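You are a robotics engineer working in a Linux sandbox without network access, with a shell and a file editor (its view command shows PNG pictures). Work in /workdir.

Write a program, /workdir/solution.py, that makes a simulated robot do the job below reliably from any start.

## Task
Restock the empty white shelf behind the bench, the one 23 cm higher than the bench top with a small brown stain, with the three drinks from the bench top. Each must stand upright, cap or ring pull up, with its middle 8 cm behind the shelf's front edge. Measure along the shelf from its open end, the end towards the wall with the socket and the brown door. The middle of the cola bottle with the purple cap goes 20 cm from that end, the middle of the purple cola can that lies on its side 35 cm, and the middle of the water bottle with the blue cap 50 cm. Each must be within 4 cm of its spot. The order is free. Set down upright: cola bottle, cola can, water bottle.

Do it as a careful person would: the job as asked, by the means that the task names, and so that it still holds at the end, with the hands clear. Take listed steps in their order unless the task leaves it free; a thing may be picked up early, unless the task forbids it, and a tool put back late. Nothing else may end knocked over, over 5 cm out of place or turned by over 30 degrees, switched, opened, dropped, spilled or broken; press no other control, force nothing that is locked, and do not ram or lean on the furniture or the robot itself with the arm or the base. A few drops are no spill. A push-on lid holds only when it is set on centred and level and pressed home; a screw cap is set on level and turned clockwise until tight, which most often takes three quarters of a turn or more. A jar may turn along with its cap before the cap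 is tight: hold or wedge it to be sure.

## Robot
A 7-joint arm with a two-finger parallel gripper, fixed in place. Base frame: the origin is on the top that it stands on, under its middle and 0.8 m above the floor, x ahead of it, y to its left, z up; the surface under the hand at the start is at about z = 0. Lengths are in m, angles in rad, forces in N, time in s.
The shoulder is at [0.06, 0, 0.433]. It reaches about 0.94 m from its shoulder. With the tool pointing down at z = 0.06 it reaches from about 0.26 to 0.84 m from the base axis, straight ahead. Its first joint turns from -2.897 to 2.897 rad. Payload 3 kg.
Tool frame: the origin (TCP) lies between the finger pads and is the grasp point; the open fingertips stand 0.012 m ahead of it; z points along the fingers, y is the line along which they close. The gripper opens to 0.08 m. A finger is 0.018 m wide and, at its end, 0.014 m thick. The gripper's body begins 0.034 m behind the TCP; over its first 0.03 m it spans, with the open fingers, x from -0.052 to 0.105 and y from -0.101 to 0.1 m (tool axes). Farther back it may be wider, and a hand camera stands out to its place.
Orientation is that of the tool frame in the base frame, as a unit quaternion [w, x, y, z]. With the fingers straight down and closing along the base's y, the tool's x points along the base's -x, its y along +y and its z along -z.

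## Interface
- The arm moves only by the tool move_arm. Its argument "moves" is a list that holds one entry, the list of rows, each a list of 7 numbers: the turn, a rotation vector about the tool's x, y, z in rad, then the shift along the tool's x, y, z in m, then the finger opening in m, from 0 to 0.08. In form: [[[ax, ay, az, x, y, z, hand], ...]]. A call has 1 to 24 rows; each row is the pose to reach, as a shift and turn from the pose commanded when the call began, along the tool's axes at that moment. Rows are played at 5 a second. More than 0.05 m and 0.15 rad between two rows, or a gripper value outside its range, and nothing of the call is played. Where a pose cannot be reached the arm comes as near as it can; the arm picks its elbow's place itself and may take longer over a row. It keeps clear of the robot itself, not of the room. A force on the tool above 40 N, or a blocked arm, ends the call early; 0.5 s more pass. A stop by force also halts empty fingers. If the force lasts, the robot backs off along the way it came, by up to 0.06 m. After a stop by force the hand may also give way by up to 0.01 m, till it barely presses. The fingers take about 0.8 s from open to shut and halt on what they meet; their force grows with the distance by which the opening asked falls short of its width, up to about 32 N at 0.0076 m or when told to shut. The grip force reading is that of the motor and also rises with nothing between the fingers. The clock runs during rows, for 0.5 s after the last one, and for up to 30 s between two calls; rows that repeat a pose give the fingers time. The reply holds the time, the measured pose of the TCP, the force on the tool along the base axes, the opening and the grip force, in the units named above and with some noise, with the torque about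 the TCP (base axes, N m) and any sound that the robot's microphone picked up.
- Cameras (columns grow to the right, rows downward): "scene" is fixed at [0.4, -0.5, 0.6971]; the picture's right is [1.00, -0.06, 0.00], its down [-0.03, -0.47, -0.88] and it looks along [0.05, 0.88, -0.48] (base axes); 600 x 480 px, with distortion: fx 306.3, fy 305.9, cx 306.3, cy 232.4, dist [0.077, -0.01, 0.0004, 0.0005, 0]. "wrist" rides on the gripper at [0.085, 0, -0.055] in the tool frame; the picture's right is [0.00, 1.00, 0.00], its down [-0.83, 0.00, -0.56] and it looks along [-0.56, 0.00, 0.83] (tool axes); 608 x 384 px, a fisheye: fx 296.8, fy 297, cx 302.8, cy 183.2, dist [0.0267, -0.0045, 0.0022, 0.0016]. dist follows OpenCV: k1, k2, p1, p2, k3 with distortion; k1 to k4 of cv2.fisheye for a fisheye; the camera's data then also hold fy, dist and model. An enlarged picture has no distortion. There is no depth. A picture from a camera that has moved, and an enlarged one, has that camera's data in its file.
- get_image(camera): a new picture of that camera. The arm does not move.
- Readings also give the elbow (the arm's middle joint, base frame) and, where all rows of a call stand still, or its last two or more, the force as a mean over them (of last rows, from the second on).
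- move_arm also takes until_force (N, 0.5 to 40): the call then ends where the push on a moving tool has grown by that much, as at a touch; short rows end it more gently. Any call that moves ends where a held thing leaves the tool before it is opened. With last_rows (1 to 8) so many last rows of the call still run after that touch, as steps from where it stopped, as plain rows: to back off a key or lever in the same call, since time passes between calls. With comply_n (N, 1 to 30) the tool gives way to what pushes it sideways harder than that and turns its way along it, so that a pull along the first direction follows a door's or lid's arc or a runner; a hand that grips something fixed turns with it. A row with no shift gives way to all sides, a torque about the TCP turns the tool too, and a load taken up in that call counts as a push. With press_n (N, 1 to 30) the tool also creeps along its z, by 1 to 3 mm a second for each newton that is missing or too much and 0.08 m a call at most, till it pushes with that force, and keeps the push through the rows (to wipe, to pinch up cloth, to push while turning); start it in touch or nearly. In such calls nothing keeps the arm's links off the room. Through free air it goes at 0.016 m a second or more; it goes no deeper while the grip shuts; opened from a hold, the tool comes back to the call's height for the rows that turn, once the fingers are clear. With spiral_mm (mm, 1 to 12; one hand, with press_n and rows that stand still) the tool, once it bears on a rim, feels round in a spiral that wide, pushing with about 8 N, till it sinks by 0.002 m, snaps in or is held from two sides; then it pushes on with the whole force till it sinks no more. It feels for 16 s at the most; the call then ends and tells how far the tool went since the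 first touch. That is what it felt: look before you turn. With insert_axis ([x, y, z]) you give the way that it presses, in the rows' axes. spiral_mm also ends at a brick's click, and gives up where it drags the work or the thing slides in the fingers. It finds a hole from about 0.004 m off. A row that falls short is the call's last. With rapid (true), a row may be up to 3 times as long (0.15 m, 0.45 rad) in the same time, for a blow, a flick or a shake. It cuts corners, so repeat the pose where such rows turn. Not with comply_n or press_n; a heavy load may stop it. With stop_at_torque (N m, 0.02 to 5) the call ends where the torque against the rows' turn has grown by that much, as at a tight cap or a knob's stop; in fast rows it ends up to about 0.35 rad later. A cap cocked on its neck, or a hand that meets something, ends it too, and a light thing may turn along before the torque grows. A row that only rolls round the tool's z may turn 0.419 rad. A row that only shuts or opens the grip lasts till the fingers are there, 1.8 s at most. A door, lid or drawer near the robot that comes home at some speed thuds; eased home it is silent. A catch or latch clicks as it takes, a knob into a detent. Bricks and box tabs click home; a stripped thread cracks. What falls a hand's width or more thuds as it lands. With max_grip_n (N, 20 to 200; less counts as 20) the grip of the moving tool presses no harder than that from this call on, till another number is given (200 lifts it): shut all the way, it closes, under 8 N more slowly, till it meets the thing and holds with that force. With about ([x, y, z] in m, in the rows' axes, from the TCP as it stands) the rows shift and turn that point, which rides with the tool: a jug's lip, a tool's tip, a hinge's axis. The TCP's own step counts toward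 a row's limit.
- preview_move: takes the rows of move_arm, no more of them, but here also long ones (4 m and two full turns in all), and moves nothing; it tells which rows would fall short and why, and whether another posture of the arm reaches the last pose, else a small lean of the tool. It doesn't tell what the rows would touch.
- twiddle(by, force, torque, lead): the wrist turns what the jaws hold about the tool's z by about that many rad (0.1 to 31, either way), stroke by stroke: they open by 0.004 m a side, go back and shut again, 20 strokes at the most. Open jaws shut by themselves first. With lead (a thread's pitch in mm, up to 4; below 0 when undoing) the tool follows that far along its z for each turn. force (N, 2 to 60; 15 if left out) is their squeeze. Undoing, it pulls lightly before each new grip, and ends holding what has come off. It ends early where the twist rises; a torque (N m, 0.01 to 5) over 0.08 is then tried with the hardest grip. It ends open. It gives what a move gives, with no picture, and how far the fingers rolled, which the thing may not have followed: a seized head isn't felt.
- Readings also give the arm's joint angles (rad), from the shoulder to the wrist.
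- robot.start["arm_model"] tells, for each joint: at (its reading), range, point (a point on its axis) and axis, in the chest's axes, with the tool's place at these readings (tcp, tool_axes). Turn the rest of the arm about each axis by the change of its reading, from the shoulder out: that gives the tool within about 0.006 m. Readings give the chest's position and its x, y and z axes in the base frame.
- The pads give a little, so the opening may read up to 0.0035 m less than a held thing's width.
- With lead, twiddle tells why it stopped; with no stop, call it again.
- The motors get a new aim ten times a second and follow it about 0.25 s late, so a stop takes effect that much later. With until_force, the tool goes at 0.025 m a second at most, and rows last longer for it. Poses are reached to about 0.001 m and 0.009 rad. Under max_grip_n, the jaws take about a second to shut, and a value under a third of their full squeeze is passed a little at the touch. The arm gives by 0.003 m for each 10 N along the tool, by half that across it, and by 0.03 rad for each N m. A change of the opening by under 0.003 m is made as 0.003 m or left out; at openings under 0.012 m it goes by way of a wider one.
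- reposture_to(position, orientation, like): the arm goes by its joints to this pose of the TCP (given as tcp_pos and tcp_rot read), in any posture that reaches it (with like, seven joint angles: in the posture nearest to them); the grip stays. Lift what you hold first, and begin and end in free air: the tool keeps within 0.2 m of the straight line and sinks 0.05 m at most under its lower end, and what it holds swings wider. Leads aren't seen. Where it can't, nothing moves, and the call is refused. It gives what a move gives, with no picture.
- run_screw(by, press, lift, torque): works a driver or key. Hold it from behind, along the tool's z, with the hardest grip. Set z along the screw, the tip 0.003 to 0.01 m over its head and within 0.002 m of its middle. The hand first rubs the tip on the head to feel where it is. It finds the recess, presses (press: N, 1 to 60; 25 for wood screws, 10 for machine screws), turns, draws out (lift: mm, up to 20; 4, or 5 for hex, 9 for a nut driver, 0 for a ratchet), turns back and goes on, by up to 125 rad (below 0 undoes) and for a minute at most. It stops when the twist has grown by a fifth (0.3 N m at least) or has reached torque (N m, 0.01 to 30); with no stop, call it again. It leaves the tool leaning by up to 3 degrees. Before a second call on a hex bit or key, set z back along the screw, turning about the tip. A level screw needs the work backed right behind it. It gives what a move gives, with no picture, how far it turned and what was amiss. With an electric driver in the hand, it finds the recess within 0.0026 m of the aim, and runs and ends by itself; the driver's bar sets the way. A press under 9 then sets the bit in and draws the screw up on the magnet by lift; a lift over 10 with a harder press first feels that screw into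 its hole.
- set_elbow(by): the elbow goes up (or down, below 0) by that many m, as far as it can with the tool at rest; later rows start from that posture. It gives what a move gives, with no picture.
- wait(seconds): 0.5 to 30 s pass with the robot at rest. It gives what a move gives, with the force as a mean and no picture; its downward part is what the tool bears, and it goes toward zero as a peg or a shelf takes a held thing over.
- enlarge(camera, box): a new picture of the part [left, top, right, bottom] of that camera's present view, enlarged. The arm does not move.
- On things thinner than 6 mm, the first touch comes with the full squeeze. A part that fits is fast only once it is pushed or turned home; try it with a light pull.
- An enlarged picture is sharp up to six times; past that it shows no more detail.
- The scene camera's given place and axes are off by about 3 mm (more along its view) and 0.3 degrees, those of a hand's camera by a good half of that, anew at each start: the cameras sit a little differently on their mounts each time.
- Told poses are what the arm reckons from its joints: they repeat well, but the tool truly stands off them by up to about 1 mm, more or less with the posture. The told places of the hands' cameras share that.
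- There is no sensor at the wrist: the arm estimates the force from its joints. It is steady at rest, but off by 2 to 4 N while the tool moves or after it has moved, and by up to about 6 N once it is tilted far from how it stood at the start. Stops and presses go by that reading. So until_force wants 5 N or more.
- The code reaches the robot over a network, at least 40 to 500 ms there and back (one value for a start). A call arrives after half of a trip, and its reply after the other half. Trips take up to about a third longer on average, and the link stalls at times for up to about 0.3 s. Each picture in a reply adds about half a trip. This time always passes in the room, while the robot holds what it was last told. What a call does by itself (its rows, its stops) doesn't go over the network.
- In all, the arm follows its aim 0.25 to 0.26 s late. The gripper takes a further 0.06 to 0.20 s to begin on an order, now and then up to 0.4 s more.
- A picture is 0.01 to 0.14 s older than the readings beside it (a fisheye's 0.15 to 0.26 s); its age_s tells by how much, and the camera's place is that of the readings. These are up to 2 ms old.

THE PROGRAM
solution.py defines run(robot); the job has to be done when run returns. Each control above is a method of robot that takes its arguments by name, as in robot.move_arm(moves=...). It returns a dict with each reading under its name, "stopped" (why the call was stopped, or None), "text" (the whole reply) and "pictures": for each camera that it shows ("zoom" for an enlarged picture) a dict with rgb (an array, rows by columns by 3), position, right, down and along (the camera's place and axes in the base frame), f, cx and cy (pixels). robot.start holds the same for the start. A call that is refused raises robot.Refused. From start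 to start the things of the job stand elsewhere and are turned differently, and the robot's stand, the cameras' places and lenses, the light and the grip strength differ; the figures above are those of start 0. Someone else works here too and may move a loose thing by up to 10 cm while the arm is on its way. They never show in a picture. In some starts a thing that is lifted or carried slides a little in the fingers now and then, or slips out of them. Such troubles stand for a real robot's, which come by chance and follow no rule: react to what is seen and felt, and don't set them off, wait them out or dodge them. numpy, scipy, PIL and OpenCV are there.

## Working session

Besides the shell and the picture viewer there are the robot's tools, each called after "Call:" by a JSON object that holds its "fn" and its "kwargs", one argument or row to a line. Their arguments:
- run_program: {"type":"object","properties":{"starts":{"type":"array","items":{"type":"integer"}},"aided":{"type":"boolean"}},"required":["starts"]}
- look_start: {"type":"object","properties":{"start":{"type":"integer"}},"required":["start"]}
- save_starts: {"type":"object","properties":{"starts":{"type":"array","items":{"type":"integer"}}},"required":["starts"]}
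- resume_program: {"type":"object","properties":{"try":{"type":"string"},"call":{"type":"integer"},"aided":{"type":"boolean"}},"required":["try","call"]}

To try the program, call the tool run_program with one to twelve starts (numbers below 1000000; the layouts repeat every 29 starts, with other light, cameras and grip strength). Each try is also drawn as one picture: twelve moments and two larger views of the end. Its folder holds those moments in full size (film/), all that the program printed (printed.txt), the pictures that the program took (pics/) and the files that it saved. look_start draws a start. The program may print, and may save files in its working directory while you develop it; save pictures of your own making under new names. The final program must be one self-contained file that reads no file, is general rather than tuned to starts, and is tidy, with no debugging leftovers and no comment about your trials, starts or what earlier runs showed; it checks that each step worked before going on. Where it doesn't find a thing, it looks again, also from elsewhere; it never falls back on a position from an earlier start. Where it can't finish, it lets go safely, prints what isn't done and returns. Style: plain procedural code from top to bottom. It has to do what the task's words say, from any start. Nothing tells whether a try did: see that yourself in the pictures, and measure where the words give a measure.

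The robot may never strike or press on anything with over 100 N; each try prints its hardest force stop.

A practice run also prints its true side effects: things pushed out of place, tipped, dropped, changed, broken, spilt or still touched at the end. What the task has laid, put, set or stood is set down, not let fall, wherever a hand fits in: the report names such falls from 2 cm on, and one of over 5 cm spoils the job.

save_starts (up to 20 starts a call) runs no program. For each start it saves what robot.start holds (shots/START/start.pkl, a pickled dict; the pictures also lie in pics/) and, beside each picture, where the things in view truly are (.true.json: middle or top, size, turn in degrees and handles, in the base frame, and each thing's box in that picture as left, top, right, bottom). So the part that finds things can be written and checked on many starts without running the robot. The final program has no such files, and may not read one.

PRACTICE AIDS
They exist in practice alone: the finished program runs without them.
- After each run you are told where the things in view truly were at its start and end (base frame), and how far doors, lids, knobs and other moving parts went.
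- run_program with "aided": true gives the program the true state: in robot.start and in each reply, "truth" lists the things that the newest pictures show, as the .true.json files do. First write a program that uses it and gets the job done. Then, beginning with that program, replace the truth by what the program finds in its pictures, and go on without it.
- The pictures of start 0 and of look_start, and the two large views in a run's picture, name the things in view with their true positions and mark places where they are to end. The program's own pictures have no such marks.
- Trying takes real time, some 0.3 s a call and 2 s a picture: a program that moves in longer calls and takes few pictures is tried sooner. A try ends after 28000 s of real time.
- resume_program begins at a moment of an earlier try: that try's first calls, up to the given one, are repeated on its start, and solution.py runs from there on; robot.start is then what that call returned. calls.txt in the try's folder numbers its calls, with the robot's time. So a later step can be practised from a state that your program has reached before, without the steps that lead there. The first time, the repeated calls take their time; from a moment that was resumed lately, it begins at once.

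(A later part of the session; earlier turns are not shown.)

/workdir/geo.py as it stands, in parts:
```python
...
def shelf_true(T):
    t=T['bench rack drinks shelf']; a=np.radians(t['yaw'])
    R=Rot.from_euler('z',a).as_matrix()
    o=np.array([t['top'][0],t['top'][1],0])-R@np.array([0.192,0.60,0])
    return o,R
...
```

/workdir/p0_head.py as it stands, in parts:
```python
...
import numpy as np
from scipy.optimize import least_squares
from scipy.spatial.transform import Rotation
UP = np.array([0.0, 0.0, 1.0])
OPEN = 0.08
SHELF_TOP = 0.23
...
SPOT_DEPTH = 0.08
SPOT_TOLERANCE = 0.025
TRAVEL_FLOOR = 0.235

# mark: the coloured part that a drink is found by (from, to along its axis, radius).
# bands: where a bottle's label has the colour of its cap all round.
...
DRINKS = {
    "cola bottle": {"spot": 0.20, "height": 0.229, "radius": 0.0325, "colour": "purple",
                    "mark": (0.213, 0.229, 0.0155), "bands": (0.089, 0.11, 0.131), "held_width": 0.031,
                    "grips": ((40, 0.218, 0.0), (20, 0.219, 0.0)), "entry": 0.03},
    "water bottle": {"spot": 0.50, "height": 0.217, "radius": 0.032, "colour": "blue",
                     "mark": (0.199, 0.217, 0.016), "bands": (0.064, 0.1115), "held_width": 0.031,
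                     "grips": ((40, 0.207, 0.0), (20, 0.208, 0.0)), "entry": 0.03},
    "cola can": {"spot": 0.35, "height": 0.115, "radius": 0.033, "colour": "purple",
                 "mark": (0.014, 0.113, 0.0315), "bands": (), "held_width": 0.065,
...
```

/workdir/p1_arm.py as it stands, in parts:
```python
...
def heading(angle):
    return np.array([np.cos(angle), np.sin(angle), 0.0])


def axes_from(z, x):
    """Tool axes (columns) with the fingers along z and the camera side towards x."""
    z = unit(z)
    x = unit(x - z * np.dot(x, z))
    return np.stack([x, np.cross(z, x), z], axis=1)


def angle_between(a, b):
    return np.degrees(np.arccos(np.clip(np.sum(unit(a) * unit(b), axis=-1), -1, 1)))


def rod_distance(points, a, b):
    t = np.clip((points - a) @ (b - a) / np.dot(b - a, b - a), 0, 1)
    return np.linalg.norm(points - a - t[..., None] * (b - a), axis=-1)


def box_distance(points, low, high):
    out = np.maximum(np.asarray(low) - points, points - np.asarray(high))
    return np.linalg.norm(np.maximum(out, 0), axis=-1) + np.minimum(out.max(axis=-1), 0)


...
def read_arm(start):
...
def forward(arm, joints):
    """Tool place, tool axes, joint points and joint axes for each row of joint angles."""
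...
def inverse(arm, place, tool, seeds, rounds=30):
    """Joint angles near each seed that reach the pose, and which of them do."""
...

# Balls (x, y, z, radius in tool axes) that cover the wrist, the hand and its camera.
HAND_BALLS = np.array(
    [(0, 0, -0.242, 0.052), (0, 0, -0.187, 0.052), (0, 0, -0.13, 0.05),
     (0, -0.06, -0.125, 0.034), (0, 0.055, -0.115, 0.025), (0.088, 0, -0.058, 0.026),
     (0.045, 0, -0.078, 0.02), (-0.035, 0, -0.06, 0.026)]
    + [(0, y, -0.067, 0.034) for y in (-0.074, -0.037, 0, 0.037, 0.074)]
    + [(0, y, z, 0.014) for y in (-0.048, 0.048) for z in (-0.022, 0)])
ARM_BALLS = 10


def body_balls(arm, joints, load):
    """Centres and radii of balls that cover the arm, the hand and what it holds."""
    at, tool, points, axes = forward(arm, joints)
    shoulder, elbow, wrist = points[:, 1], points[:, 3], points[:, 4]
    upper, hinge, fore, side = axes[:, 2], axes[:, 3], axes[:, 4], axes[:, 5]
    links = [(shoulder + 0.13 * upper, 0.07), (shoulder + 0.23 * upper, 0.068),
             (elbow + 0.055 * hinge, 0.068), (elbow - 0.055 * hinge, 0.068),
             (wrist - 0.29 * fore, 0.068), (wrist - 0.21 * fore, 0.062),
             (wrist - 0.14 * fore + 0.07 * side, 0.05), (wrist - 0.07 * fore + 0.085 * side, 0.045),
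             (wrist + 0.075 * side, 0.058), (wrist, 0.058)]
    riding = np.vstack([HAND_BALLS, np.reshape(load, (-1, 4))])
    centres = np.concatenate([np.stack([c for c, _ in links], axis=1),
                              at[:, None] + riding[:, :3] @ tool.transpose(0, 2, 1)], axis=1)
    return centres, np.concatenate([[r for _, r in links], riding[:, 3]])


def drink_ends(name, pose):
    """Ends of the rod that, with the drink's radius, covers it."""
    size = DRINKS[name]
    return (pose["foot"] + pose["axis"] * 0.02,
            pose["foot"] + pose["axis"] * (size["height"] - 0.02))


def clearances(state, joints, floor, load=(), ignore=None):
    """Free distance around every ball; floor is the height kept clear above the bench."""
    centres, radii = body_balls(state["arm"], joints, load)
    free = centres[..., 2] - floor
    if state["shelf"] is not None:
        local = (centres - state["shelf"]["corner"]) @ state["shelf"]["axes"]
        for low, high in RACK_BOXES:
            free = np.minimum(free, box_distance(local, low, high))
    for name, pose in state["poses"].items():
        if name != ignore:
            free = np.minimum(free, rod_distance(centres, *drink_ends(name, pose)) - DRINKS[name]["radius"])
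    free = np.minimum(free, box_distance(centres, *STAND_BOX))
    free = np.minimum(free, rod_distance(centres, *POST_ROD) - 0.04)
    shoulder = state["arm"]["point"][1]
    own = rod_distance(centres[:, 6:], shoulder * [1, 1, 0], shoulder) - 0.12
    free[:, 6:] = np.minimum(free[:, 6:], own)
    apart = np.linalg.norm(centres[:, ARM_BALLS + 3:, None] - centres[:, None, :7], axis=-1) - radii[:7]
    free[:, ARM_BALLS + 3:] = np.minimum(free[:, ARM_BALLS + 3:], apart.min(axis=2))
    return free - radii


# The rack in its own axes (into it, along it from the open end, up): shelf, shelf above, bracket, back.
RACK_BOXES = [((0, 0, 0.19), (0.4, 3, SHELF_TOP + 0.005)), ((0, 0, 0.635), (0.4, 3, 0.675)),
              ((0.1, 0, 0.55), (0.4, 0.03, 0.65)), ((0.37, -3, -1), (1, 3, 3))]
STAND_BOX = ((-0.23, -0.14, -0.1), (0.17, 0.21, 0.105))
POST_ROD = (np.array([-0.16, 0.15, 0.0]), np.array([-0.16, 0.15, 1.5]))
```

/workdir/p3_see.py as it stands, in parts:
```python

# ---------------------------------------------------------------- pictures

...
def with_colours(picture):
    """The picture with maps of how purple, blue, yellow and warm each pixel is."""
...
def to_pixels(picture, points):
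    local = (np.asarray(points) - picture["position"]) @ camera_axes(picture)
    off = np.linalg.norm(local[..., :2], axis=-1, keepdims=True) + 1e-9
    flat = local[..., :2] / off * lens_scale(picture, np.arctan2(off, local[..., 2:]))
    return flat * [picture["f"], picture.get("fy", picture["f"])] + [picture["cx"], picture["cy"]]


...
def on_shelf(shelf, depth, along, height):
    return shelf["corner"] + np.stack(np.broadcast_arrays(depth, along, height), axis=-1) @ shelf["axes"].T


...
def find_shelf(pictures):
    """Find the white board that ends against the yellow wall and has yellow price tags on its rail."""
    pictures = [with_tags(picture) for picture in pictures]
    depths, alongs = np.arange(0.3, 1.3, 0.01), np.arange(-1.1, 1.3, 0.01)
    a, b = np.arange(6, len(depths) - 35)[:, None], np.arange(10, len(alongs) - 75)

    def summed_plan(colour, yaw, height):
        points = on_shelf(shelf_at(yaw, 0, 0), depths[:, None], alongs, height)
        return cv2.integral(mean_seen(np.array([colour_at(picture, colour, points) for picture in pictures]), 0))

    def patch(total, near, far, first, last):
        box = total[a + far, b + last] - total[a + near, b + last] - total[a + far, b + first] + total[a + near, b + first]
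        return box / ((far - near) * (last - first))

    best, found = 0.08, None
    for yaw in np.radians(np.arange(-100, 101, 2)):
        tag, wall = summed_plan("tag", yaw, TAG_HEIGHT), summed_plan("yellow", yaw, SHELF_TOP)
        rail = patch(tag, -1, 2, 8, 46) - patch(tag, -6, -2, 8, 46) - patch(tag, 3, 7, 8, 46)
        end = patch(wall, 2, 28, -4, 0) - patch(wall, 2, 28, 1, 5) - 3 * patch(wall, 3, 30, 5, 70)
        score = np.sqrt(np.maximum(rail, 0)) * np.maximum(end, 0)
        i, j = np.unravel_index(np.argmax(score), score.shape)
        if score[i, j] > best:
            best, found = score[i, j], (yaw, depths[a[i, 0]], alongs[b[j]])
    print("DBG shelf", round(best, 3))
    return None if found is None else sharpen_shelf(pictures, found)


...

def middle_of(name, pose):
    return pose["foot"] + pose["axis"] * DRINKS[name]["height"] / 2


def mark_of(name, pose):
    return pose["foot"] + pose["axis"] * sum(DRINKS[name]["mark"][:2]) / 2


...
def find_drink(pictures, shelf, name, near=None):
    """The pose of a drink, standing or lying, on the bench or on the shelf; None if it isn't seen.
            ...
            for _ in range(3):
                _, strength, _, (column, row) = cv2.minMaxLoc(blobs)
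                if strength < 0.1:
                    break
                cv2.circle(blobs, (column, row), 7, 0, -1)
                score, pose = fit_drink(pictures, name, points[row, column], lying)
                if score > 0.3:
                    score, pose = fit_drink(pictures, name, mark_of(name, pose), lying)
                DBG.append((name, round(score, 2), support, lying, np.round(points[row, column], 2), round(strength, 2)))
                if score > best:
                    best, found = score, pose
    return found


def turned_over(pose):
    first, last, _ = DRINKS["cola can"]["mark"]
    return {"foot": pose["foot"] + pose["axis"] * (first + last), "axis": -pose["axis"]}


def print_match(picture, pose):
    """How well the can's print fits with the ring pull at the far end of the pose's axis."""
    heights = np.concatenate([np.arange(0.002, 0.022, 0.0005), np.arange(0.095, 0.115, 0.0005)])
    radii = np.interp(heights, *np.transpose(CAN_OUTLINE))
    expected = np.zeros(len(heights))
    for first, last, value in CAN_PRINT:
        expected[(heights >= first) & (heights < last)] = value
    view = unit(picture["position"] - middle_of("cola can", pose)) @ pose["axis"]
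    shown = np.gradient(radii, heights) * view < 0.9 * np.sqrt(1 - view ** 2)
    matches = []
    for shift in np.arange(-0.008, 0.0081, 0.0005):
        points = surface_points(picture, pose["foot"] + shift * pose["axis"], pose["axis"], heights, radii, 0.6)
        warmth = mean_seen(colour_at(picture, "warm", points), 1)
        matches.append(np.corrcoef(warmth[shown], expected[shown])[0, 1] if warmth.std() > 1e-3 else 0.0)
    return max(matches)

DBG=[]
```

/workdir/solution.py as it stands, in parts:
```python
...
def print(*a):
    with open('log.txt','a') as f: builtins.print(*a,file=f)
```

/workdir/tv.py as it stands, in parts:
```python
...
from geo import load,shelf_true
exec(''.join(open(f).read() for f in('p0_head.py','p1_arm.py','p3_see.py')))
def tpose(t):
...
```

View /workdir/pics/a.png

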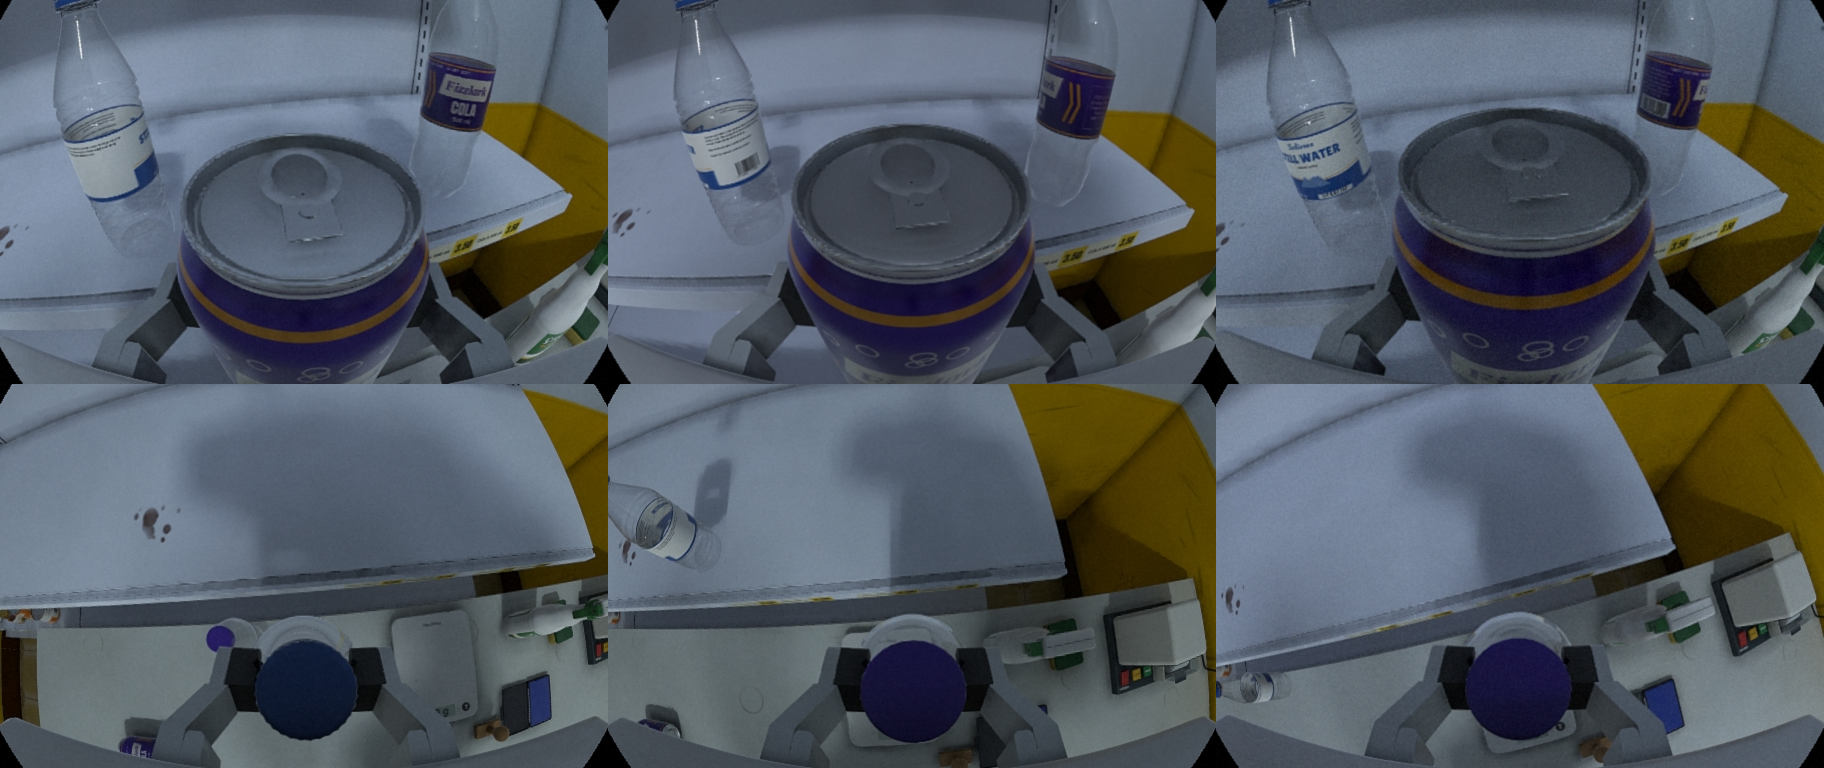

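```bash
cd /workdir && python3 - <<'E'
# ---- p1
s=open('p1_arm.py').read()
a=s.index('# Balls (x, y, z');b=s.index('def body_balls');s=s[:a]+s[b:]
a=s.index('def clearances');s=s[:a]+'''def clearances(state, joints, floor, load=(), ignore=None):
    """Free distance round every ball; floor is the height kept clear above the bench."""
    centres, radii = body_balls(state["arm"], joints, load)
    shoulder = state["arm"]["point"][1]
    gaps = [centres[..., 2] - floor, box_distance(centres, *STAND_BOX), rod_distance(centres, *POST_ROD) - 0.04]
    if state["shelf"] is None:
        gaps.append(0.55 - np.linalg.norm((centres - shoulder)[..., :2], axis=-1))
    else:
        local = (centres - state["shelf"]["corner"]) @ state["shelf"]["axes"]
        gaps += [box_distance(local, low, high) for low, high in RACK_BOXES]
    gaps += [rod_distance(centres, *drink_ends(name, pose)) - DRINKS[name]["radius"]
             for name, pose in state["poses"].items() if name != ignore]
    free = np.min(gaps, axis=0)
    free[:, 6:] = np.minimum(free[:, 6:], rod_distance(centres[:, 6:], shoulder * [1, 1, 0], shoulder) - 0.12)
    apart = np.linalg.norm(centres[:, ARM_BALLS + 3:, None] - centres[:, None, :7], axis=-1) - radii[:7]
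    free[:, ARM_BALLS + 3:] = np.minimum(free[:, ARM_BALLS + 3:], apart.min(axis=2))
    return free - radii


def strain(arm, joints, free):
    """For each posture, by how much it is too near things and joint limits."""
    room = np.minimum(joints - arm["low"], arm["high"] - joints)
    return np.hstack([30 * np.maximum(0, 0.05 - free), 4 * np.maximum(0, 0.3 - room)])


def postures_through(state, routes, load=(), ignore=None):
    """Ways for the arm to follow each route (tool axes, places): their costs, routes and joint angles."""
    arm, rng = state["arm"], np.random.default_rng(0)
    index = np.repeat(np.arange(len(routes)), max(8, 200 // len(routes)))
    tools = np.array([tool for tool, _ in routes])[index]
    places = np.array([list(stations.values()) for _, stations in routes])[index]
    joints = rng.uniform(arm["low"], arm["high"], (len(index), 7))
    joints[:, :4] = rng.normal([0, 0, 0, 2], 0.4, (len(index), 4))
    joints[:, 0] += np.arctan2(places[:, 0, 1], places[:, 0, 0])
    floor = np.repeat([0.08, 0.0], [ARM_BALLS, len(HAND_BALLS) + len(load)])
    costs, chain = np.zeros(len(index)), {}
    for k, station in enumerate(routes[0][1]):
        joints, reached = inverse(arm, places[:, k], tools, joints, 12 if k else 30)
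        free = clearances(state, joints, floor, load, ignore)
        fits = reached & (free.min(axis=1) > -0.008)
        costs += np.where(fits, np.sum(strain(arm, joints, free) ** 2, axis=1), np.inf)
        chain[station] = joints
    return costs, index, chain
'''
open('p1_arm.py','w').write(s)
h=open('p0_head.py').read()
h+='''
# Balls (x, y, z, radius in tool axes) that cover the wrist, the hand and its camera.
HAND_BALLS = np.array(
    [(0, 0, -0.242, 0.052), (0, 0, -0.187, 0.052), (0, 0, -0.13, 0.05),
     (0, -0.06, -0.125, 0.034), (0, 0.055, -0.115, 0.025), (0.088, 0, -0.058, 0.026),
     (0.045, 0, -0.078, 0.02), (-0.03, 0, -0.06, 0.024)]
    + [(0, y, -0.067, 0.034) for y in (-0.074, -0.037, 0, 0.037, 0.074)]
    + [(0, y, z, 0.014) for y in (-0.048, 0.048) for z in (-0.022, 0)])
ARM_BALLS = 10
# Kept clear, in the shelf's axes (into it, along it from the open end, up): the shelf, the one above,
# its bracket, the back, and the tall things on the bench by the open end.
RACK_BOXES = [((0, 0, 0.19), (0.4, 3, SHELF_TOP + 0.003)), ((0, 0, 0.635), (0.4, 3, 0.675)),
              ((0.1, 0, 0.55), (0.4, 0.03, 0.65)), ((0.37, -3, -1), (1, 3, 3)),
              ((-0.16, -0.4, 0), (0, 0.08, 0.28))]
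STAND_BOX = ((-0.23, -0.14, -0.1), (0.17, 0.21, 0.105))
POST_ROD = (np.array([-0.16, 0.15, 0.0]), np.array([-0.16, 0.15, 1.5]))
# Rounds of views from above: the tool's distance from the shoulder's axis, its height, its bearings.
SURVEYS = ((0.32, 0.62, (-35, -5, 25, 55)), (0.37, 0.53, (-60, -20, 10, 40, 75)),
           (0.30, 0.70, (-80, -45, -10, 25, 60, 95)))
'''
open('p0_head.py','w').write(h)
s=open('p3_see.py').read()
s=s.replace('''    print("DBG shelf", round(best, 3))\n''','').replace('\nDBG=[]\n','')
s=s.replace('''                DBG.append((name, round(score, 2), support, lying, np.round(points[row, column], 2), round(strength, 2)))\n''','')
open('p3_see.py','w').write(s)
E
cat > p2_move.py <<'E'


# ---------------------------------------------------------------- motion

def note(state, reply):
    """Keep the newest readings."""
    w, x, y, z = reply["tcp_rot"]
    state.update(at=np.array(reply["tcp_pos"], float), tool=Rotation.from_quat([x, y, z, w]).as_matrix(),
                 joints=np.array(reply["joint angles"], float), width=reply["gripper_width"],
                 stopped=reply["stopped"])


def glide(robot, state, place, tool, step=0.025, **options):
    """Move the tool in a straight line; tells whether it went all the way."""
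    while True:
        shift = state["tool"].T @ (place - state["at"])
        turn = Rotation.from_matrix(state["tool"].T @ tool).as_rotvec()
        count = int(max(1, np.ceil(np.linalg.norm(shift) / step), np.ceil(np.linalg.norm(turn) / 0.08)))
        rows = [[*(turn * k / count).tolist(), *(shift * k / count).tolist(), state["hand"]]
                for k in range(1, min(count, 24) + 1)]
        before = state["at"]
        note(state, robot.move_arm(moves=[rows], **options))
        if state["stopped"] or count <= 24 or np.linalg.norm(state["at"] - before) < step:
            return not state["stopped"] and np.linalg.norm(state["at"] - place) < 0.008


def set_hand(robot, state, opening):
    state["hand"] = float(opening)
    note(state, robot.move_arm(moves=[[[0, 0, 0, 0, 0, 0, state["hand"]]] * 3]))


def is_holding(state):
    return state["hand"] == 0 and state["width"] > 0.015


def path_faults(state, joints, trip):
    """For each posture, what is wrong with it: too near things or joint limits, or a tilted load."""
    faults = strain(state["arm"], joints, clearances(state, joints, trip["floor"], trip["load"]))
    if trip["upright"] is None:
        return faults
    return np.hstack([faults, 2 * (forward(state["arm"], joints)[1] @ trip["upright"] - UP)])


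def relax_path(state, path, trip):
    """Pull a joint path short and push it clear of things, with its ends fixed."""
    inner = len(path) - 2
    spring = np.kron(2 * np.eye(inner) - np.eye(inner, k=1) - np.eye(inner, k=-1), np.eye(7)) * 4
    nudges = np.vstack([np.zeros(7), 1e-3 * np.eye(7)])

    def cost(p):
        return 4 * np.sum(np.diff(p, axis=0) ** 2) + np.sum(path_faults(state, p[1:-1], trip) ** 2)

    best, damping = cost(path), 1.0
    for _ in range(25):
        faults = path_faults(state, (path[1:-1, None] + nudges).reshape(-1, 7), trip).reshape(inner, 8, -1)
        slopes = (faults[:, 1:] - faults[:, :1]) / 1e-3
        pull = 4 * (2 * path[1:-1] - path[:-2] - path[2:]) + np.einsum("ijk,ik->ij", slopes, faults[:, 0])
        normal = spring + damping * np.eye(7 * inner) + block_diag(*(slopes @ slopes.transpose(0, 2, 1)))
        trial = path.copy()
        trial[1:-1] -= np.linalg.solve(normal, pull.ravel()).reshape(inner, 7)
        trial = np.clip(trial, state["arm"]["low"], state["arm"]["high"])
        value = cost(trial)
        if value >= best:
            damping *= 5
            continue
        path, gain, best, damping = trial, best - value, value, damping / 3
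        if gain < 0.002:
            break
    return path


def leg_is_clear(state, a, b, trip):
    """Whether a straight joint move keeps its margins, its height and the load upright."""
    joints = np.linspace(a, b, int(np.abs(b - a).max() / 0.04) + 2)
    places, tools = forward(state["arm"], joints)[:2]
    if trip["upright"] is not None and angle_between(tools @ trip["upright"], UP).max() > 20:
        return False
    if places[:, 2].min() < min(places[0, 2], places[-1, 2]) - 0.035:
        return False
    return np.all(clearances(state, joints, trip["floor"], trip["load"]) > trip["margins"])


def plan_path(state, goal, load, upright, rng):
    """Postures to pass through, each a straight joint move from the last; None if there is no way."""
    start = state["joints"]
    centres, radii = body_balls(state["arm"], [start, goal], load)
    floor = np.minimum(TRAVEL_FLOOR, centres[..., 2].min(axis=0) - radii - 0.04)
    margins = np.minimum(0.025, clearances(state, [start, goal], floor, load).min(axis=0) - 0.008)
    trip = {"floor": floor, "margins": margins, "load": load, "upright": upright}
    bow = np.sin(np.linspace(0, np.pi, 17))[:, None]
    for attempt in range(10):
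        path = np.linspace(start, goal, 17) + bow * rng.normal(0, 0.6, 7) * (attempt > 0)
        if attempt or not leg_is_clear(state, start, goal, trip):
            path = relax_path(state, path, trip)
        stops = [0]
        while stops[-1] is not None and stops[-1] < len(path) - 1:
            here = stops[-1]
            stops.append(next((k for k in range(len(path) - 1, here, -1)
                               if (k == here + 1 or np.abs(path[k] - path[here]).max() < 0.9)
                               and leg_is_clear(state, path[here], path[k], trip)), None))
        if stops[-1] is not None:
            return path[stops[1:]]
    return None


def go_to_posture(robot, state, joints):
    at, tool = forward(state["arm"], joints)[:2]
    x, y, z, w = Rotation.from_matrix(tool[0]).as_quat().tolist()
    try:
        note(state, robot.reposture_to(position=at[0].tolist(), orientation=[w, x, y, z], like=joints.tolist()))
    except robot.Refused:
        return False
    return not state["stopped"] and (state["hand"] > 0 or is_holding(state))


def travel(robot, state, goal, load=(), upright=None):
    """Go to a posture, above the things on the bench; tells whether the arm got there with its load."""
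    rng = np.random.default_rng(0)
    for _ in range(2):
        path = plan_path(state, goal, load, upright, rng)
        if path is not None and all(go_to_posture(robot, state, joints) for joints in path):
            return True
        note(state, robot.wait(seconds=1))
        if len(load) and not is_holding(state):
            break
    return False
E
sed -i 's/^from scipy.optimize import least_squares/from scipy.linalg import block_diag\nfrom scipy.optimize import least_squares/' p0_head.py
cat > p4_task.py <<'E'


# ---------------------------------------------------------------- looking

def look(robot):
    return with_colours(robot.get_image(camera="wrist")["pictures"]["wrist"])


def same_way_round(name, pose, old):
    """The can's outline doesn't show which end is which, so keep what was known."""
    return turned_over(pose) if name == CAN and pose["axis"] @ old["axis"] < -0.2 else pose


def settle_can_top(robot, state, picture):
    """Tell from an enlarged picture of its print at which end the can has its ring pull."""
    pose = state["poses"][CAN]
    middle = middle_of(CAN, pose)
    reach = 0.085 * picture["f"] / np.linalg.norm(middle - picture["position"])
    corners = to_pixels(picture, middle) + [[-reach], [reach]]
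    box = np.clip(corners, 0, picture["rgb"].shape[1::-1]).astype(int).ravel().tolist()
    try:
        close = with_colours(robot.enlarge(camera="wrist", box=box)["pictures"]["zoom"])
    except robot.Refused:
        close = picture
    if print_match(close, turned_over(pose)) > print_match(close, pose):
        state["poses"][CAN] = turned_over(pose)


def look_again(robot, state, name, with_print=False):
    """Find a drink and its neighbours anew from where the hand is; forgets the drink if it isn't there."""
    picture = look(robot)
    for other, old in list(state["poses"].items()):
        if other == name or np.linalg.norm(mark_of(other, old) - picture["position"]) < 0.45:
            pose = find_drink([picture], state["shelf"], other, old)
            if pose is not None:
                state["poses"][other] = same_way_round(other, pose, old)
            elif other == name:
                del state["poses"][name]
                return False
    if with_print and name == CAN:
        settle_can_top(robot, state, picture)
    return True


def views_from_above(robot, state, reach, height, bearings):
    arm, pictures = state["arm"], []
    for bearing in np.radians(sorted(bearings, reverse=bool(state["at"][1] > 0.1))):
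        out = heading(bearing)
        place = arm["point"][1] * [1, 1, 0] + reach * out + height * UP
        goal, reached = inverse(arm, place, axes_from(-UP - 0.15 * out, -out), [[bearing, -0.4, 0, 2, 0, 1.4, 0]])
        if reached[0] and clearances(state, goal, TRAVEL_FLOOR).min() > 0.02 and travel(robot, state, goal[0]):
            pictures.append(look(robot))
    return pictures


def survey(robot, state, wanted):
    """Find the shelf and the drinks from above, from further places while a wanted one is missing."""
    found = {}
    for reach, height, bearings in SURVEYS:
        pictures = views_from_above(robot, state, reach, height, bearings)
        if pictures and state["shelf"] is None:
            state["shelf"] = find_shelf(pictures)
        if not pictures or state["shelf"] is None:
            continue
        for name in [name for name in DRINKS if name not in found]:
            pose = find_drink(pictures, state["shelf"], name)
            if pose is None:
                continue
            old = state["poses"].get(name)
            if old is not None and np.linalg.norm(mark_of(name, pose) - mark_of(name, old)) < 0.04:
                pose = same_way_round(name, pose, old)
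            elif name == CAN and is_lying(pose):
                pose = max(pose, turned_over(pose), key=lambda way: sum(print_match(p, way) for p in pictures))
            found[name] = pose
        if all(name in found for name in wanted):
            break
    state["poses"] = found


# ---------------------------------------------------------------- planning a drink's move

def spot_pose(state, name):
    return {"foot": on_shelf(state["shelf"], SPOT_DEPTH, DRINKS[name]["spot"], SHELF_TOP), "axis": UP}


def is_placed(state, name):
    pose = state["poses"].get(name)
    return (pose is not None and pose["axis"][2] > 0.9
            and np.linalg.norm(pose["foot"] - spot_pose(state, name)["foot"]) < SPOT_TOLERANCE)


def tool_pose(pose, grip, bearing):
    """Where the tool holds a drink; bearing is the side it comes from, 0 being above for a lying one."""
    dip, height, short = grip
    axis = pose["axis"]
    inwards = Rotation.from_rotvec(bearing * axis).apply(-UP) if is_lying(pose) else heading(bearing)
    tool = axes_from(inwards * np.cos(np.radians(dip)) - axis * np.sin(np.radians(dip)), axis)
    return pose["foot"] + height * axis - short * tool[:, 2], tool


def held_balls(name, grip):
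    """Balls in tool axes that cover a held drink, and its axis."""
    place, tool = tool_pose({"foot": np.zeros(3), "axis": UP}, grip, 0.0)
    heights = np.linspace(0.034, DRINKS[name]["height"] - 0.03, 5)
    return np.array([[*(height * UP - place) @ tool, 0.035] for height in heights]), UP @ tool


def pick_route(state, name, grip, bearing):
    """The tool's axes and places for taking a drink from the bench or from the shelf."""
    pose, shelf = state["poses"][name], state["shelf"]
    place, tool = tool_pose(pose, grip, bearing)
    inwards = shelf["axes"][:, 0]
    near = place - 0.07 * tool[:, 2]
    if middle_of(name, pose)[2] > SHELF_TOP:
        out = -inwards * max(0.05, (place - shelf["corner"]) @ inwards + 0.08)
        hover, raised = near + 0.5 * out, place + 0.03 * UP
        clear = raised + out
    else:
        hover = near + max(0.02, TRAVEL_FLOOR + 0.06 - near[2]) * UP
        raised = place + 0.02 * UP - 0.005 * inwards
        clear = place + (TRAVEL_FLOOR + 0.025) * UP - 0.02 * inwards
    return tool, {"grip": place, "near": near, "hover": hover, "raised": raised, "clear": clear}


def place_route(state, name, grip, bearing):
    """The tool's axes and places for standing a drink on its spot."""
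    place, tool = tool_pose(spot_pose(state, name), grip, bearing)
    above = place + DRINKS[name]["entry"] * UP
    return tool, {"down": place, "above": above, "front": above - 0.16 * heading(bearing)}


def plan_move(state, name):
    """The grip and the postures with the most room for moving a drink to its spot; None if none fits."""
    picks = np.radians([-12, 0, 12] if is_lying(state["poses"][name]) else np.arange(0, 360, 10))
    inwards = state["shelf"]["axes"][:, 0]
    puts = np.arctan2(inwards[1], inwards[0]) + np.radians(np.arange(-40, 41, 5))
    for grip in DRINKS[name]["grips"]:
        load, axis = held_balls(name, grip)
        pick_costs, pick_index, pick = postures_through(
            state, [pick_route(state, name, grip, bearing) for bearing in picks], ignore=name)
        put_costs, put_index, put = postures_through(
            state, [place_route(state, name, grip, bearing) for bearing in puts], load, name)
        pick_costs += 0.3 * np.linalg.norm(pick["hover"] - state["joints"], axis=1)
        costs = pick_costs[:, None] + put_costs + np.linalg.norm(pick["clear"][:, None] - put["front"], axis=2)
        i, j = np.unravel_index(np.argmin(costs), costs.shape)
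        if np.isfinite(costs[i, j]):
            return {"grip": grip, "pick": picks[pick_index[i]], "put": puts[put_index[j]],
                    "hover": pick["hover"][i], "front": put["front"][j], "load": load,
                    "upright": None if is_lying(state["poses"][name]) else axis}
    return None


def has_moved(state, earlier):
    return any(name in earlier and (np.linalg.norm(pose["foot"] - earlier[name]["foot"]) > 0.025
                                    or angle_between(pose["axis"], earlier[name]["axis"]) > 20)
               for name, pose in state["poses"].items())


# ---------------------------------------------------------------- handling a drink

def approach(robot, state, name):
    """Bring the hand close to a drink, planning anew while things move; gives the plan or None."""
    for _ in range(4):
        earlier, plan = dict(state["poses"]), plan_move(state, name)
        if plan is None or not travel(robot, state, plan["hover"]):
            return None
        if not look_again(robot, state, name, with_print=True) or is_placed(state, name):
            return None
        if has_moved(state, earlier):
            continue
        tool, route = pick_route(state, name, plan["grip"], plan["pick"])
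        there = glide(robot, state, route["near"], tool)
        if there and look_again(robot, state, name) and not has_moved(state, earlier):
            return plan
        glide(robot, state, route["hover"], tool)
        if name not in state["poses"]:
            return None
    return None


def pick_up(robot, state, name, plan):
    """Close the fingers on a drink and lift it clear; tells whether it is in the hand."""
    tool, route = pick_route(state, name, plan["grip"], plan["pick"])
    glide(robot, state, route["near"], tool)
    if glide(robot, state, route["grip"], tool, 0.005, until_force=10):
        set_hand(robot, state, 0)
        if abs(state["width"] - DRINKS[name]["held_width"]) < 0.007:
            plan.update(source=state["poses"].pop(name), way_back=(tool, route))
            glide(robot, state, route["raised"], tool, 0.01)
            if is_holding(state):
                glide(robot, state, route["clear"], tool)
            plan["clear"] = state["joints"]
            return True
        set_hand(robot, state, OPEN)
    glide(robot, state, route["near"], tool, 0.015)
    glide(robot, state, route["hover"], tool)
    return False


def set_down(robot, state, place, tool):
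    """Lower the held drink until it bears on something, let go and draw the fingers off it."""
    for _ in range(3):
        before = state["at"][2]
        glide(robot, state, place - 0.012 * UP, tool, 0.002, until_force=6)
        if state["at"][2] < place[2] + 0.004 or before - state["at"][2] < 0.003 or not is_holding(state):
            break
    set_hand(robot, state, OPEN)
    glide(robot, state, state["at"] - 0.045 * tool[:, 2], tool, 0.015)


def put_back(robot, state, name, plan):
    """Return the held drink to where it came from, or else set it down where the hand is."""
    tool, route = plan["way_back"]
    if travel(robot, state, plan["clear"], plan["load"], plan["upright"]) and glide(robot, state, route["raised"], tool):
        set_down(robot, state, route["grip"], tool)
        state["poses"][name] = plan["source"]
        glide(robot, state, route["hover"], tool)
    elif is_holding(state):
        set_down(robot, state, state["at"] * [1, 1, 0], state["tool"])
        glide(robot, state, state["at"] + max(0.0, TRAVEL_FLOOR + 0.06 - state["at"][2]) * UP, state["tool"])


def deliver(robot, state, name, plan):
    """Carry the held drink to its spot, set it down and look at it."""
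    tool, route = place_route(state, name, plan["grip"], plan["put"])
    if is_holding(state) and travel(robot, state, plan["front"], plan["load"], plan["upright"]):
        if glide(robot, state, route["above"], tool) and is_holding(state):
            set_down(robot, state, route["down"], tool)
            state["poses"][name] = spot_pose(state, name)
            level = tool_pose(state["poses"][name], (min(plan["grip"][0], 25), 0, 0), plan["put"])[1]
            glide(robot, state, route["front"], level)
            look_again(robot, state, name, with_print=True)
            return
        glide(robot, state, route["front"], tool)
    note(state, robot.wait(seconds=1))
    if is_holding(state):
        put_back(robot, state, name, plan)
    if state["hand"] == 0:
        print(f"The {name} slipped out of the fingers.")
        set_hand(robot, state, OPEN)


def restock(robot, state, name):
    """Bring one drink to its spot, trying again from wherever it is found."""
    for _ in range(4):
        if name not in state["poses"]:
            survey(robot, state, [name])
        if name not in state["poses"] or is_placed(state, name):
            return
        plan = approach(robot, state, name)
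        if plan is not None and pick_up(robot, state, name, plan):
            deliver(robot, state, name, plan)
        elif plan is None and name in state["poses"]:
            return


def run(robot):
    state = {"arm": read_arm(robot.start), "shelf": None, "poses": {}, "hand": OPEN}
    note(state, robot.start)
    survey(robot, state, DRINKS)
    if state["shelf"] is None:
        print("Not done: the empty shelf wasn't found, so no drink was moved.")
        return
    for _ in range(3):
        reach = {name: np.linalg.norm(pose["foot"][:2]) for name, pose in state["poses"].items()}
        for name in sorted(DRINKS, key=lambda name: (name == CAN, reach.get(name, 1))):
            restock(robot, state, name)
        survey(robot, state, DRINKS)
        left = [name for name in DRINKS if not is_placed(state, name)]
        if not left:
            print("Done: the three drinks stand on their spots.")
            return
    for name in left:
        print(f"Not done: the {name} " + ("doesn't stand on its spot." if name in state["poses"] else "wasn't found."))
E
python3 - <<'E'
s=open('/workdir/p3_see.py').read()
s=s.replace('''def middle_of(''','''def is_lying(pose):
    return abs(pose["axis"][2]) < 0.5


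def middle_of(''').replace('DRINKS["cola can"]','DRINKS[CAN]').replace('middle_of("cola can"','middle_of(CAN')
open('/workdir/p3_see.py','w').write(s)
h=open('/workdir/p0_head.py').read().replace('TRAVEL_FLOOR = 0.235\n','TRAVEL_FLOOR = 0.235\nCAN = "cola can"\n').replace('    "cola can": {','    CAN: {')
open('/workdir/p0_head.py','w').write(h)
E
cat > p8_dbg.py <<'E'


import pickle,builtins,time,traceback
def dbg(*a):
    with open('log.txt','a') as f: builtins.print(*a,file=f)
def fmt(p): return None if p is None else f"{np.round(p['foot'],3)} {np.round(p['axis'],2)}"
class Proxy:
    def __init__(s,r): s.r=r;s.start=r.start;s.Refused=r.Refused;s.n=0;s.k=0
    def __getattr__(s,name):
        def f(**kw):
            s.k+=1
            try: r=getattr(s.r,name)(**kw)
            except s.Refused as e: dbg(s.k,name,'REFUSED',e);raise
            x=''
            if 'like' in kw: x=f"dev {np.abs(np.array(r['joint angles'])-kw['like']).max():.2f}"
            if r.get('pictures'):
                s.n+=1;tag=CUR[0] if name!='enlarge' else 'zoom';x=f's{s.n:02d}_{tag}'
                pickle.dump({'pic':list(r['pictures'].values())[0],'truth':r.get('truth'),'at':ST['at'],'tool':ST['tool'],'job':CUR[1],'poses':dict(ST['poses']),'shelf':ST['shelf']},open(x+'.pkl','wb'))
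            dbg(s.k,name,r.get('time_s'),r.get('tcp_pos'),'w',r.get('gripper_width'),'F',r.get('ft_force'),('STOP '+r['stopped']) if r.get('stopped') else '',r.get('sound',''),x)
            return r
        return f
CUR=['survey',None];ST={}
def wrap(fn,pre=None,post=None):
    g=globals()[fn]
    def h(*a,**k):
        if pre: pre(*a,**k)
        t=time.process_time();r=g(*a,**k)
        if post: post(r,time.process_time()-t,*a,**k)
        return r
    globals()[fn]=h
def _st(state,reply):
    global ST;ST=state
wrap('note',_st)
def _tag(t,n=None): CUR[0]=t;CUR[1]=n
wrap('survey',lambda r,s,w:(_tag('survey'),dbg('== survey',list(w))),lambda _,t,r,s,w:dbg('== found',{n:fmt(p) for n,p in s['poses'].items()}))
wrap('look_again',lambda r,s,n,**k:_tag('look',n),lambda ok,t,r,s,n,**k:dbg('== look',n,ok,{n:fmt(p) for n,p in s['poses'].items()}))
wrap('find_shelf',None,lambda r,t,p:dbg('== shelf',None if r is None else (np.round(r['corner'],4),np.round(np.degrees(np.arctan2(r['axes'][1,0],r['axes'][0,0])),2))))
wrap('plan_move',None,lambda p,t,s,n:dbg('== plan',n,p and (p['grip'],round(np.degrees(p['pick'])),round(np.degrees(p['put'])),np.round(p['hover'],2),np.round(p['front'],2)),f'{t:.1f}s'))
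wrap('plan_path',None,lambda p,t,*a:(p is None or t>1) and dbg('== path',None if p is None else len(p),f'{t:.1f}s'))
wrap('print_match',None,lambda m,t,p,pose:p.get('model')!='fisheye' and dbg('== print',round(m,2)))
wrap('restock',lambda r,s,n:dbg('==== restock',n))
_run=run
def run(robot):
    open('log.txt','w').close()
    try: _run(Proxy(robot))
    except Exception: dbg(traceback.format_exc());raise
E
cat > mkd.sh <<'E'
cd /workdir; cat p0_head.py p1_arm.py p2_move.py p3_see.py p4_task.py p8_dbg.py "$@" > solution.py; python3 -c "import solution"
E
sh mkd.sh; python3 -m pyflakes solution.py 2>/dev/null | head
```

```text
(no output)
```

```bash
cd /workdir && cat > t9.py <<'E'
import time,sys
from geo import load,shelf_true
exec(''.join(open(f).read() for f in('p0_head.py','p1_arm.py','p2_move.py','p3_see.py','p4_task.py')))
def tpose(t):
    ax=Rotation.from_euler('ZX',[t['yaw'],-t['tilt']],degrees=True).apply(UP)
    return {'foot':np.array(t['centre'])-ax*t['size'][2]/2,'axis':ax}
rng=np.random.default_rng(0)
def through(state,tool,places,load=(),ignore=None):
    m=1
    for p in places:
        q,ok=inverse(state['arm'],p,tool,[state['joints']],20);state['joints']=q[0]
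        m=min(m,clearances(state,q,-0.1,load,ignore).min() if ok[0] else -1)
    return m
if __name__=='__main__':
  for s in range(29):
    d,T=load(s);o,R=shelf_true(T)
    state={'arm':read_arm(d),'shelf':None,'poses':{},'hand':OPEN};note(state,dict(d,stopped=None));arm=state['arm']
    out=f'{s:2d} ';t0=time.time()
    for reach,height,bs in SURVEYS[::-1]:
      for b in np.radians(bs):
        o_=heading(b);g,ok=inverse(arm,arm['point'][1]*[1,1,0]+reach*o_+height*UP,axes_from(-UP-0.15*o_,-o_),[[b,-0.4,0,2,0,1.4,0]])
        c=clearances(state,g,TRAVEL_FLOOR).min();p=plan_path(state,g[0],(),None,rng) if ok[0] and c>0.02 else None
        out+='-' if p is None else str(len(p))
        if p is not None: state['joints']=g[0]
      out+=' '
    state['shelf']={'corner':o,'axes':R}
    if not all(n in T for n in DRINKS): print(out,'hidden');continue
    state['poses']={n:tpose(T[n]) for n in DRINKS}
    for n in sorted(DRINKS,key=lambda n:(n==CAN,np.linalg.norm(state['poses'][n]['foot'][:2]))):
        pl=plan_move(state,n)
        if pl is None: out+='| NONE ';continue
        p1=plan_path(state,pl['hover'],(),None,rng);state['joints']=pl['hover']
        tool,r=pick_route(state,n,pl['grip'],pl['pick']);c1=through(state,tool,[r[k] for k in('near','grip','raised','clear')],ignore=n)
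        del state['poses'][n]
        p2=plan_path(state,pl['front'],pl['load'],pl['upright'],rng);state['joints']=pl['front']
        tool,r=place_route(state,n,pl['grip'],pl['put']);c2=through(state,tool,[r[k] for k in('above','down','front')])
        state['poses'][n]=spot_pose(state,n)
        out+=f"| d{pl['grip'][0]} {np.degrees(pl['pick']):4.0f} {np.degrees(pl['put']):4.0f} {p1 is not None and len(p1)} {p2 is not None and len(p2)} {c1:.3f} {c2:.3f} "
    print(out,f'{time.time()-t0:.0f}s')
E
python3 t9.py
```

```text
 0 411111 41111 3111 | d40  340   -5 2 2 0.059 0.021 | d40   30   -5 2 1 0.103 0.027 | d0    0   -5 2 4 0.120 0.007  1s
 1 211111 41111 3111 | d40    0  -15 3 1 0.046 0.017 | d40   20   -5 2 1 0.070 0.027 | d0    0  -15 2 4 0.120 0.007  1s
 2 211111 41111 3111 | d40   10   -5 2 2 0.048 0.021 | d40   10   -5 2 1 0.061 0.027 | d0    0   -5 2 4 0.120 0.007  1s
 3 211111 41111 3111 | d40  350  -15 1 2 0.043 0.017 | d40    0   -5 1 1 0.042 0.027 | d0    0   -5 3 4 0.120 0.007  1s
 4 311111 41111 3111 | d40  300  -60 2 2 0.049 0.017 | d40  330  -50 1 1 0.074 0.027 | d0    0  -55 3 4 0.120 0.007  1s
 5 211111 41111 3111 | d40  310  -60 1 2 0.058 0.017 | d40  330  -50 1 1 0.101 0.027 | d0    0  -50 3 4 0.120 0.007  1s
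 6 411111 41111 3111 | d40   10  -15 2 2 0.047 0.017 | d40    0  -15 2 1 0.032 0.023 | d0    0  -10 3 4 0.120 0.007  1s
 7 411111 41111 3111 | d40  300   -5 1 2 0.048 0.021 | d40   30   -5 2 2 0.122 0.027 | d0    0   -5 2 4 0.120 0.007  1s
 8 311111 41111 3111 | d40  260  -60 1 2 0.044 0.017 | d40  340  -50 2 1 0.136 0.027 | d0    0  -55 3 4 0.120 0.007  1s
 9 311111 41111 3111 | d40  340   -5 2 1 0.054 0.021 | d40   20    0 1 1 0.117 0.027 | d0    0   -5 2 4 0.120 0.007  1s
10 211111 41111 3111 | d40  350  -15 2 1 0.046 0.017 | d40   10   -5 1 1 0.077 0.027 | d0    0   -5 3 4 0.120 0.007  1s
11 211111 41111 3111 | d40  320  -15 2 1 0.055 0.017 | d40   10    0 2 1 0.107 0.027 | d0    0  -10 3 4 0.120 0.007  1s
12 311111 41111 3111 | d40  310  -15 2 2 0.053 0.017 | d40    0   -5 2 1 0.093 0.027 | d0    0  -10 2 4 0.120 0.007  1s
13 211111 41111 3111 | d40  350   -5 2 1 0.058 0.027 | d40    0  -15 1 2 0.036 0.017 | d0    0  -15 2 4 0.120 0.007  1s
14 211111 41111 3111 | d40  320  -15 1 2 0.062 0.017 | d40    0   -5 2 1 0.025 0.027 | d0    0  -15 2 4 0.120 0.007  1s
15 211111 41111 3111 | d40   30  -15 3 1 0.050 0.017 | d40    0   -5 2 1 0.095 0.027 | d0    0  -10 2 4 0.120 0.007  1s
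16 311111 41111 3111 | d40  330   -5 2 1 0.049 0.027 | d40   30  -15 1 1 0.099 0.017 | d0    0  -10 3 4 0.120 0.007  1s
17 211111 41111 3111 | d40  130  -15 1 4 0.028 0.017 | d40  330   -5 2 1 0.051 0.027 | d0    0  -10 3 4 0.120 0.007  1s
18 311111 41111 3111 | d40  350  -10 2 1 0.053 0.019 | d40   20   -5 2 1 0.135 0.027 | d0    0   -5 3 4 0.120 0.007  1s
19 311111 41111 3111 | d40  140  -15 1 4 0.045 0.017 | d40  310  -15 2 1 0.062 0.023 | d0    0  -15 3 4 0.120 0.007  1s
20 311111 41111 3111 | d40  290  -15 1 2 0.061 0.017 | d40   30   -5 2 1 0.070 0.027 | d0    0  -10 2 4 0.120 0.007  1s
21 311111 41111 3111 | d40  350  -15 2 2 0.057 0.017 | d40   20    0 2 1 0.119 0.027 | d0    0   -5 3 4 0.120 0.007  1s
22 311111 41111 3111 | d40   20  -15 3 1 0.059 0.017 | d40    0   -5 2 1 0.057 0.027 | d0    0  -15 2 4 0.120 0.007  1s
23 311111 41111 3111 | d40  340  -15 2 1 0.072 0.023 | d40   10  -15 2 1 0.061 0.017 | d0    0  -10 3 4 0.120 0.007  1s
24 311111 41111 3111 | d40  250  -60 1 2 0.074 0.017 | d40  330  -50 2 1 0.105 0.027 | d0    0  -55 4 4 0.120 0.007  1s
25 411111 41111 3111 | d40  340  -15 2 1 0.019 0.023 | d40   50   -5 2 1 0.085 0.021 | d0    0  -10 2 4 0.120 0.007  1s
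26 311111 41111 3111 | d40   30   -5 3 1 0.072 0.021 | d40    0    0 2 1 0.082 0.027 | d0    0   -5 2 4 0.120 0.007  1s
27 211111 41111 3111 | d40   20  -15 3 1 0.095 0.017 | d40  350   -5 2 1 0.050 0.027 | d0    0  -15 2 4 0.120 0.007  1s
28 311111 41111 3111 | d40  330  -15 1 2 0.055 0.017 | d40   10   -5 2 1 0.056 0.027 | d0    0  -10 3 4 0.120 0.007  1s
```

Call:
{"fn": "run_program", "kwargs": {
  "starts": [101,104,133],
  "aided": true
}}

```text
start 101: the program ran to its end; ended at 215 s after 144 calls; force stops 0; side effects: none; picture: runs/011_start101/film.png
truly, at the start (base frame, m): cola bottle middle [0.328, 0.243, 0.113], turned -75.0 degrees; bench rack drinks shelf top [0.812, 0.28, 0.23], turned 0.0 degrees; cola can middle [0.355, 0.507, 0.033], turned 0.0 degrees; water bottle middle [0.581, 0.493, 0.107], turned 83.0 degrees; bottle cap middle [0.328, 0.243, 0.221], turned -75.0 degrees
truly, at the end (base frame, m): cola bottle middle [0.697, -0.123, 0.343], turned -50.0 degrees; bench rack drinks shelf top [0.812, 0.28, 0.23], turned 0.0 degrees; cola can middle [0.355, 0.507, 0.033], turned 0.0 degrees; water bottle middle [0.7, 0.179, 0.337], turned 77.0 degrees; bottle cap middle [0.697, -0.123, 0.451], turned -50.0 degrees
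truly, parts that move: spray bottle trigger turns from 0 (shut) to 20 (open) degrees: -0 at the start, -0 to -0 on the way, -0 at the end; kitchen scale tare button slides from 0 (shut) to 2 (open) mm: -0 at the start, -0 to -0 on the way, -0 at the end; ring pull turns from 0 (shut) to 100 (open) degrees: -0 at the start, -0 to -0 on the way, -0 at the end
Not done: the cola can doesn't stand on its spot.

start 104: the program ran to its end; ended at 224 s after 162 calls; force stops 0; side effects: none; picture: runs/011_start104/film.png
truly, at the start (base frame, m): cola bottle middle [0.294, 0.147, 0.113], turned 9.0 degrees; bench rack drinks shelf top [0.812, 0.33, 0.23], turned 0.0 degrees; cola can middle [0.355, 0.557, 0.033], turned 0.0 degrees; water bottle middle [0.355, 0.245, 0.107], turned -132.0 degrees; bottle cap middle [0.294, 0.147, 0.221], turned 9.0 degrees; spray bottle trigger middle [0.535, -0.203, 0.225], turned to -0.0 degrees (shut 0.0, open 20.0); lid middle [0.355, 0.245, 0.21], turned -132.0 degrees
truly, at the end (base frame, m): cola bottle middle [0.692, -0.069, 0.343], turned -136.0 degrees; bench rack drinks shelf top [0.812, 0.33, 0.23], turned 0.0 degrees; cola can middle [0.698, 0.08, 0.288], turned -91.0 degrees; water bottle middle [0.695, 0.228, 0.337], turned -107.0 degrees; bottle cap middle [0.692, -0.069, 0.451], turned -136.0 degrees; spray bottle trigger middle [0.535, -0.203, 0.225], turned to -0.0 degrees (shut 0.0, open 20.0)
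truly, parts that move: spray bottle trigger turns from 0 (shut) to 20 (open) degrees: -0 at the start, -0 to -0 on the way, -0 at the end; kitchen scale tare button slides from 0 (shut) to 2 (open) mm: -0 at the start, -0 to -0 on the way, -0 at the end; ink pad lid turns from 0 (shut) to 180 (open) degrees: 180 at the start, 180 to 180 on the way, 180 at the end; ring pull turns from 0 (shut) to 100 (open) degrees: -0 at the start, -0 to -0 on the way, -0 at the end
Done: the three drinks stand on their spots.

start 133: the program ran to its end; ended at 152 s after 84 calls; force stops 0; side effects: none; picture: runs/011_start133/film.png
truly, at the start (base frame, m): cola bottle middle [0.294, 0.147, 0.113], turned 9.0 degrees; bench rack drinks shelf top [0.812, 0.33, 0.23], turned 0.0 degrees; cola can middle [0.355, 0.557, 0.033], turned 0.0 degrees; water bottle middle [0.355, 0.245, 0.107], turned -132.0 degrees; bottle cap middle [0.294, 0.147, 0.221], turned 9.0 degrees; lid middle [0.355, 0.245, 0.21], turned -132.0 degrees; spray bottle trigger middle [0.535, -0.203, 0.225], turned to -0.0 degrees (shut 0.0, open 20.0)
truly, at the end (base frame, m): cola bottle middle [0.697, -0.069, 0.343], turned -136.0 degrees; bench rack drinks shelf top [0.812, 0.33, 0.23], turned 0.0 degrees; cola can middle [0.699, 0.079, 0.288], turned -92.0 degrees; water bottle middle [0.698, 0.23, 0.337], turned -107.0 degrees; bottle cap middle [0.697, -0.069, 0.451], turned -136.0 degrees; spray bottle trigger middle [0.535, -0.203, 0.225], turned to -0.0 degrees (shut 0.0, open 20.0)
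truly, parts that move: spray bottle trigger turns from 0 (shut) to 20 (open) degrees: -0 at the start, -0 to -0 on the way, -0 at the end; kitchen scale tare button slides from 0 (shut) to 2 (open) mm: -0 at the start, -0 to -0 on the way, -0 at the end; ink pad lid turns from 0 (shut) to 180 (open) degrees: 180 at the start, 180 to 180 on the way, 180 at the end; ring pull turns from 0 (shut) to 100 (open) degrees: -0 at the start, -0 to -0 on the way, -0 at the end; left bench drawer slides from 0 (shut) to 380 (open) mm: 0 at the start, 0 to 0 on the way, 0 at the end
Done: the three drinks stand on their spots.
```

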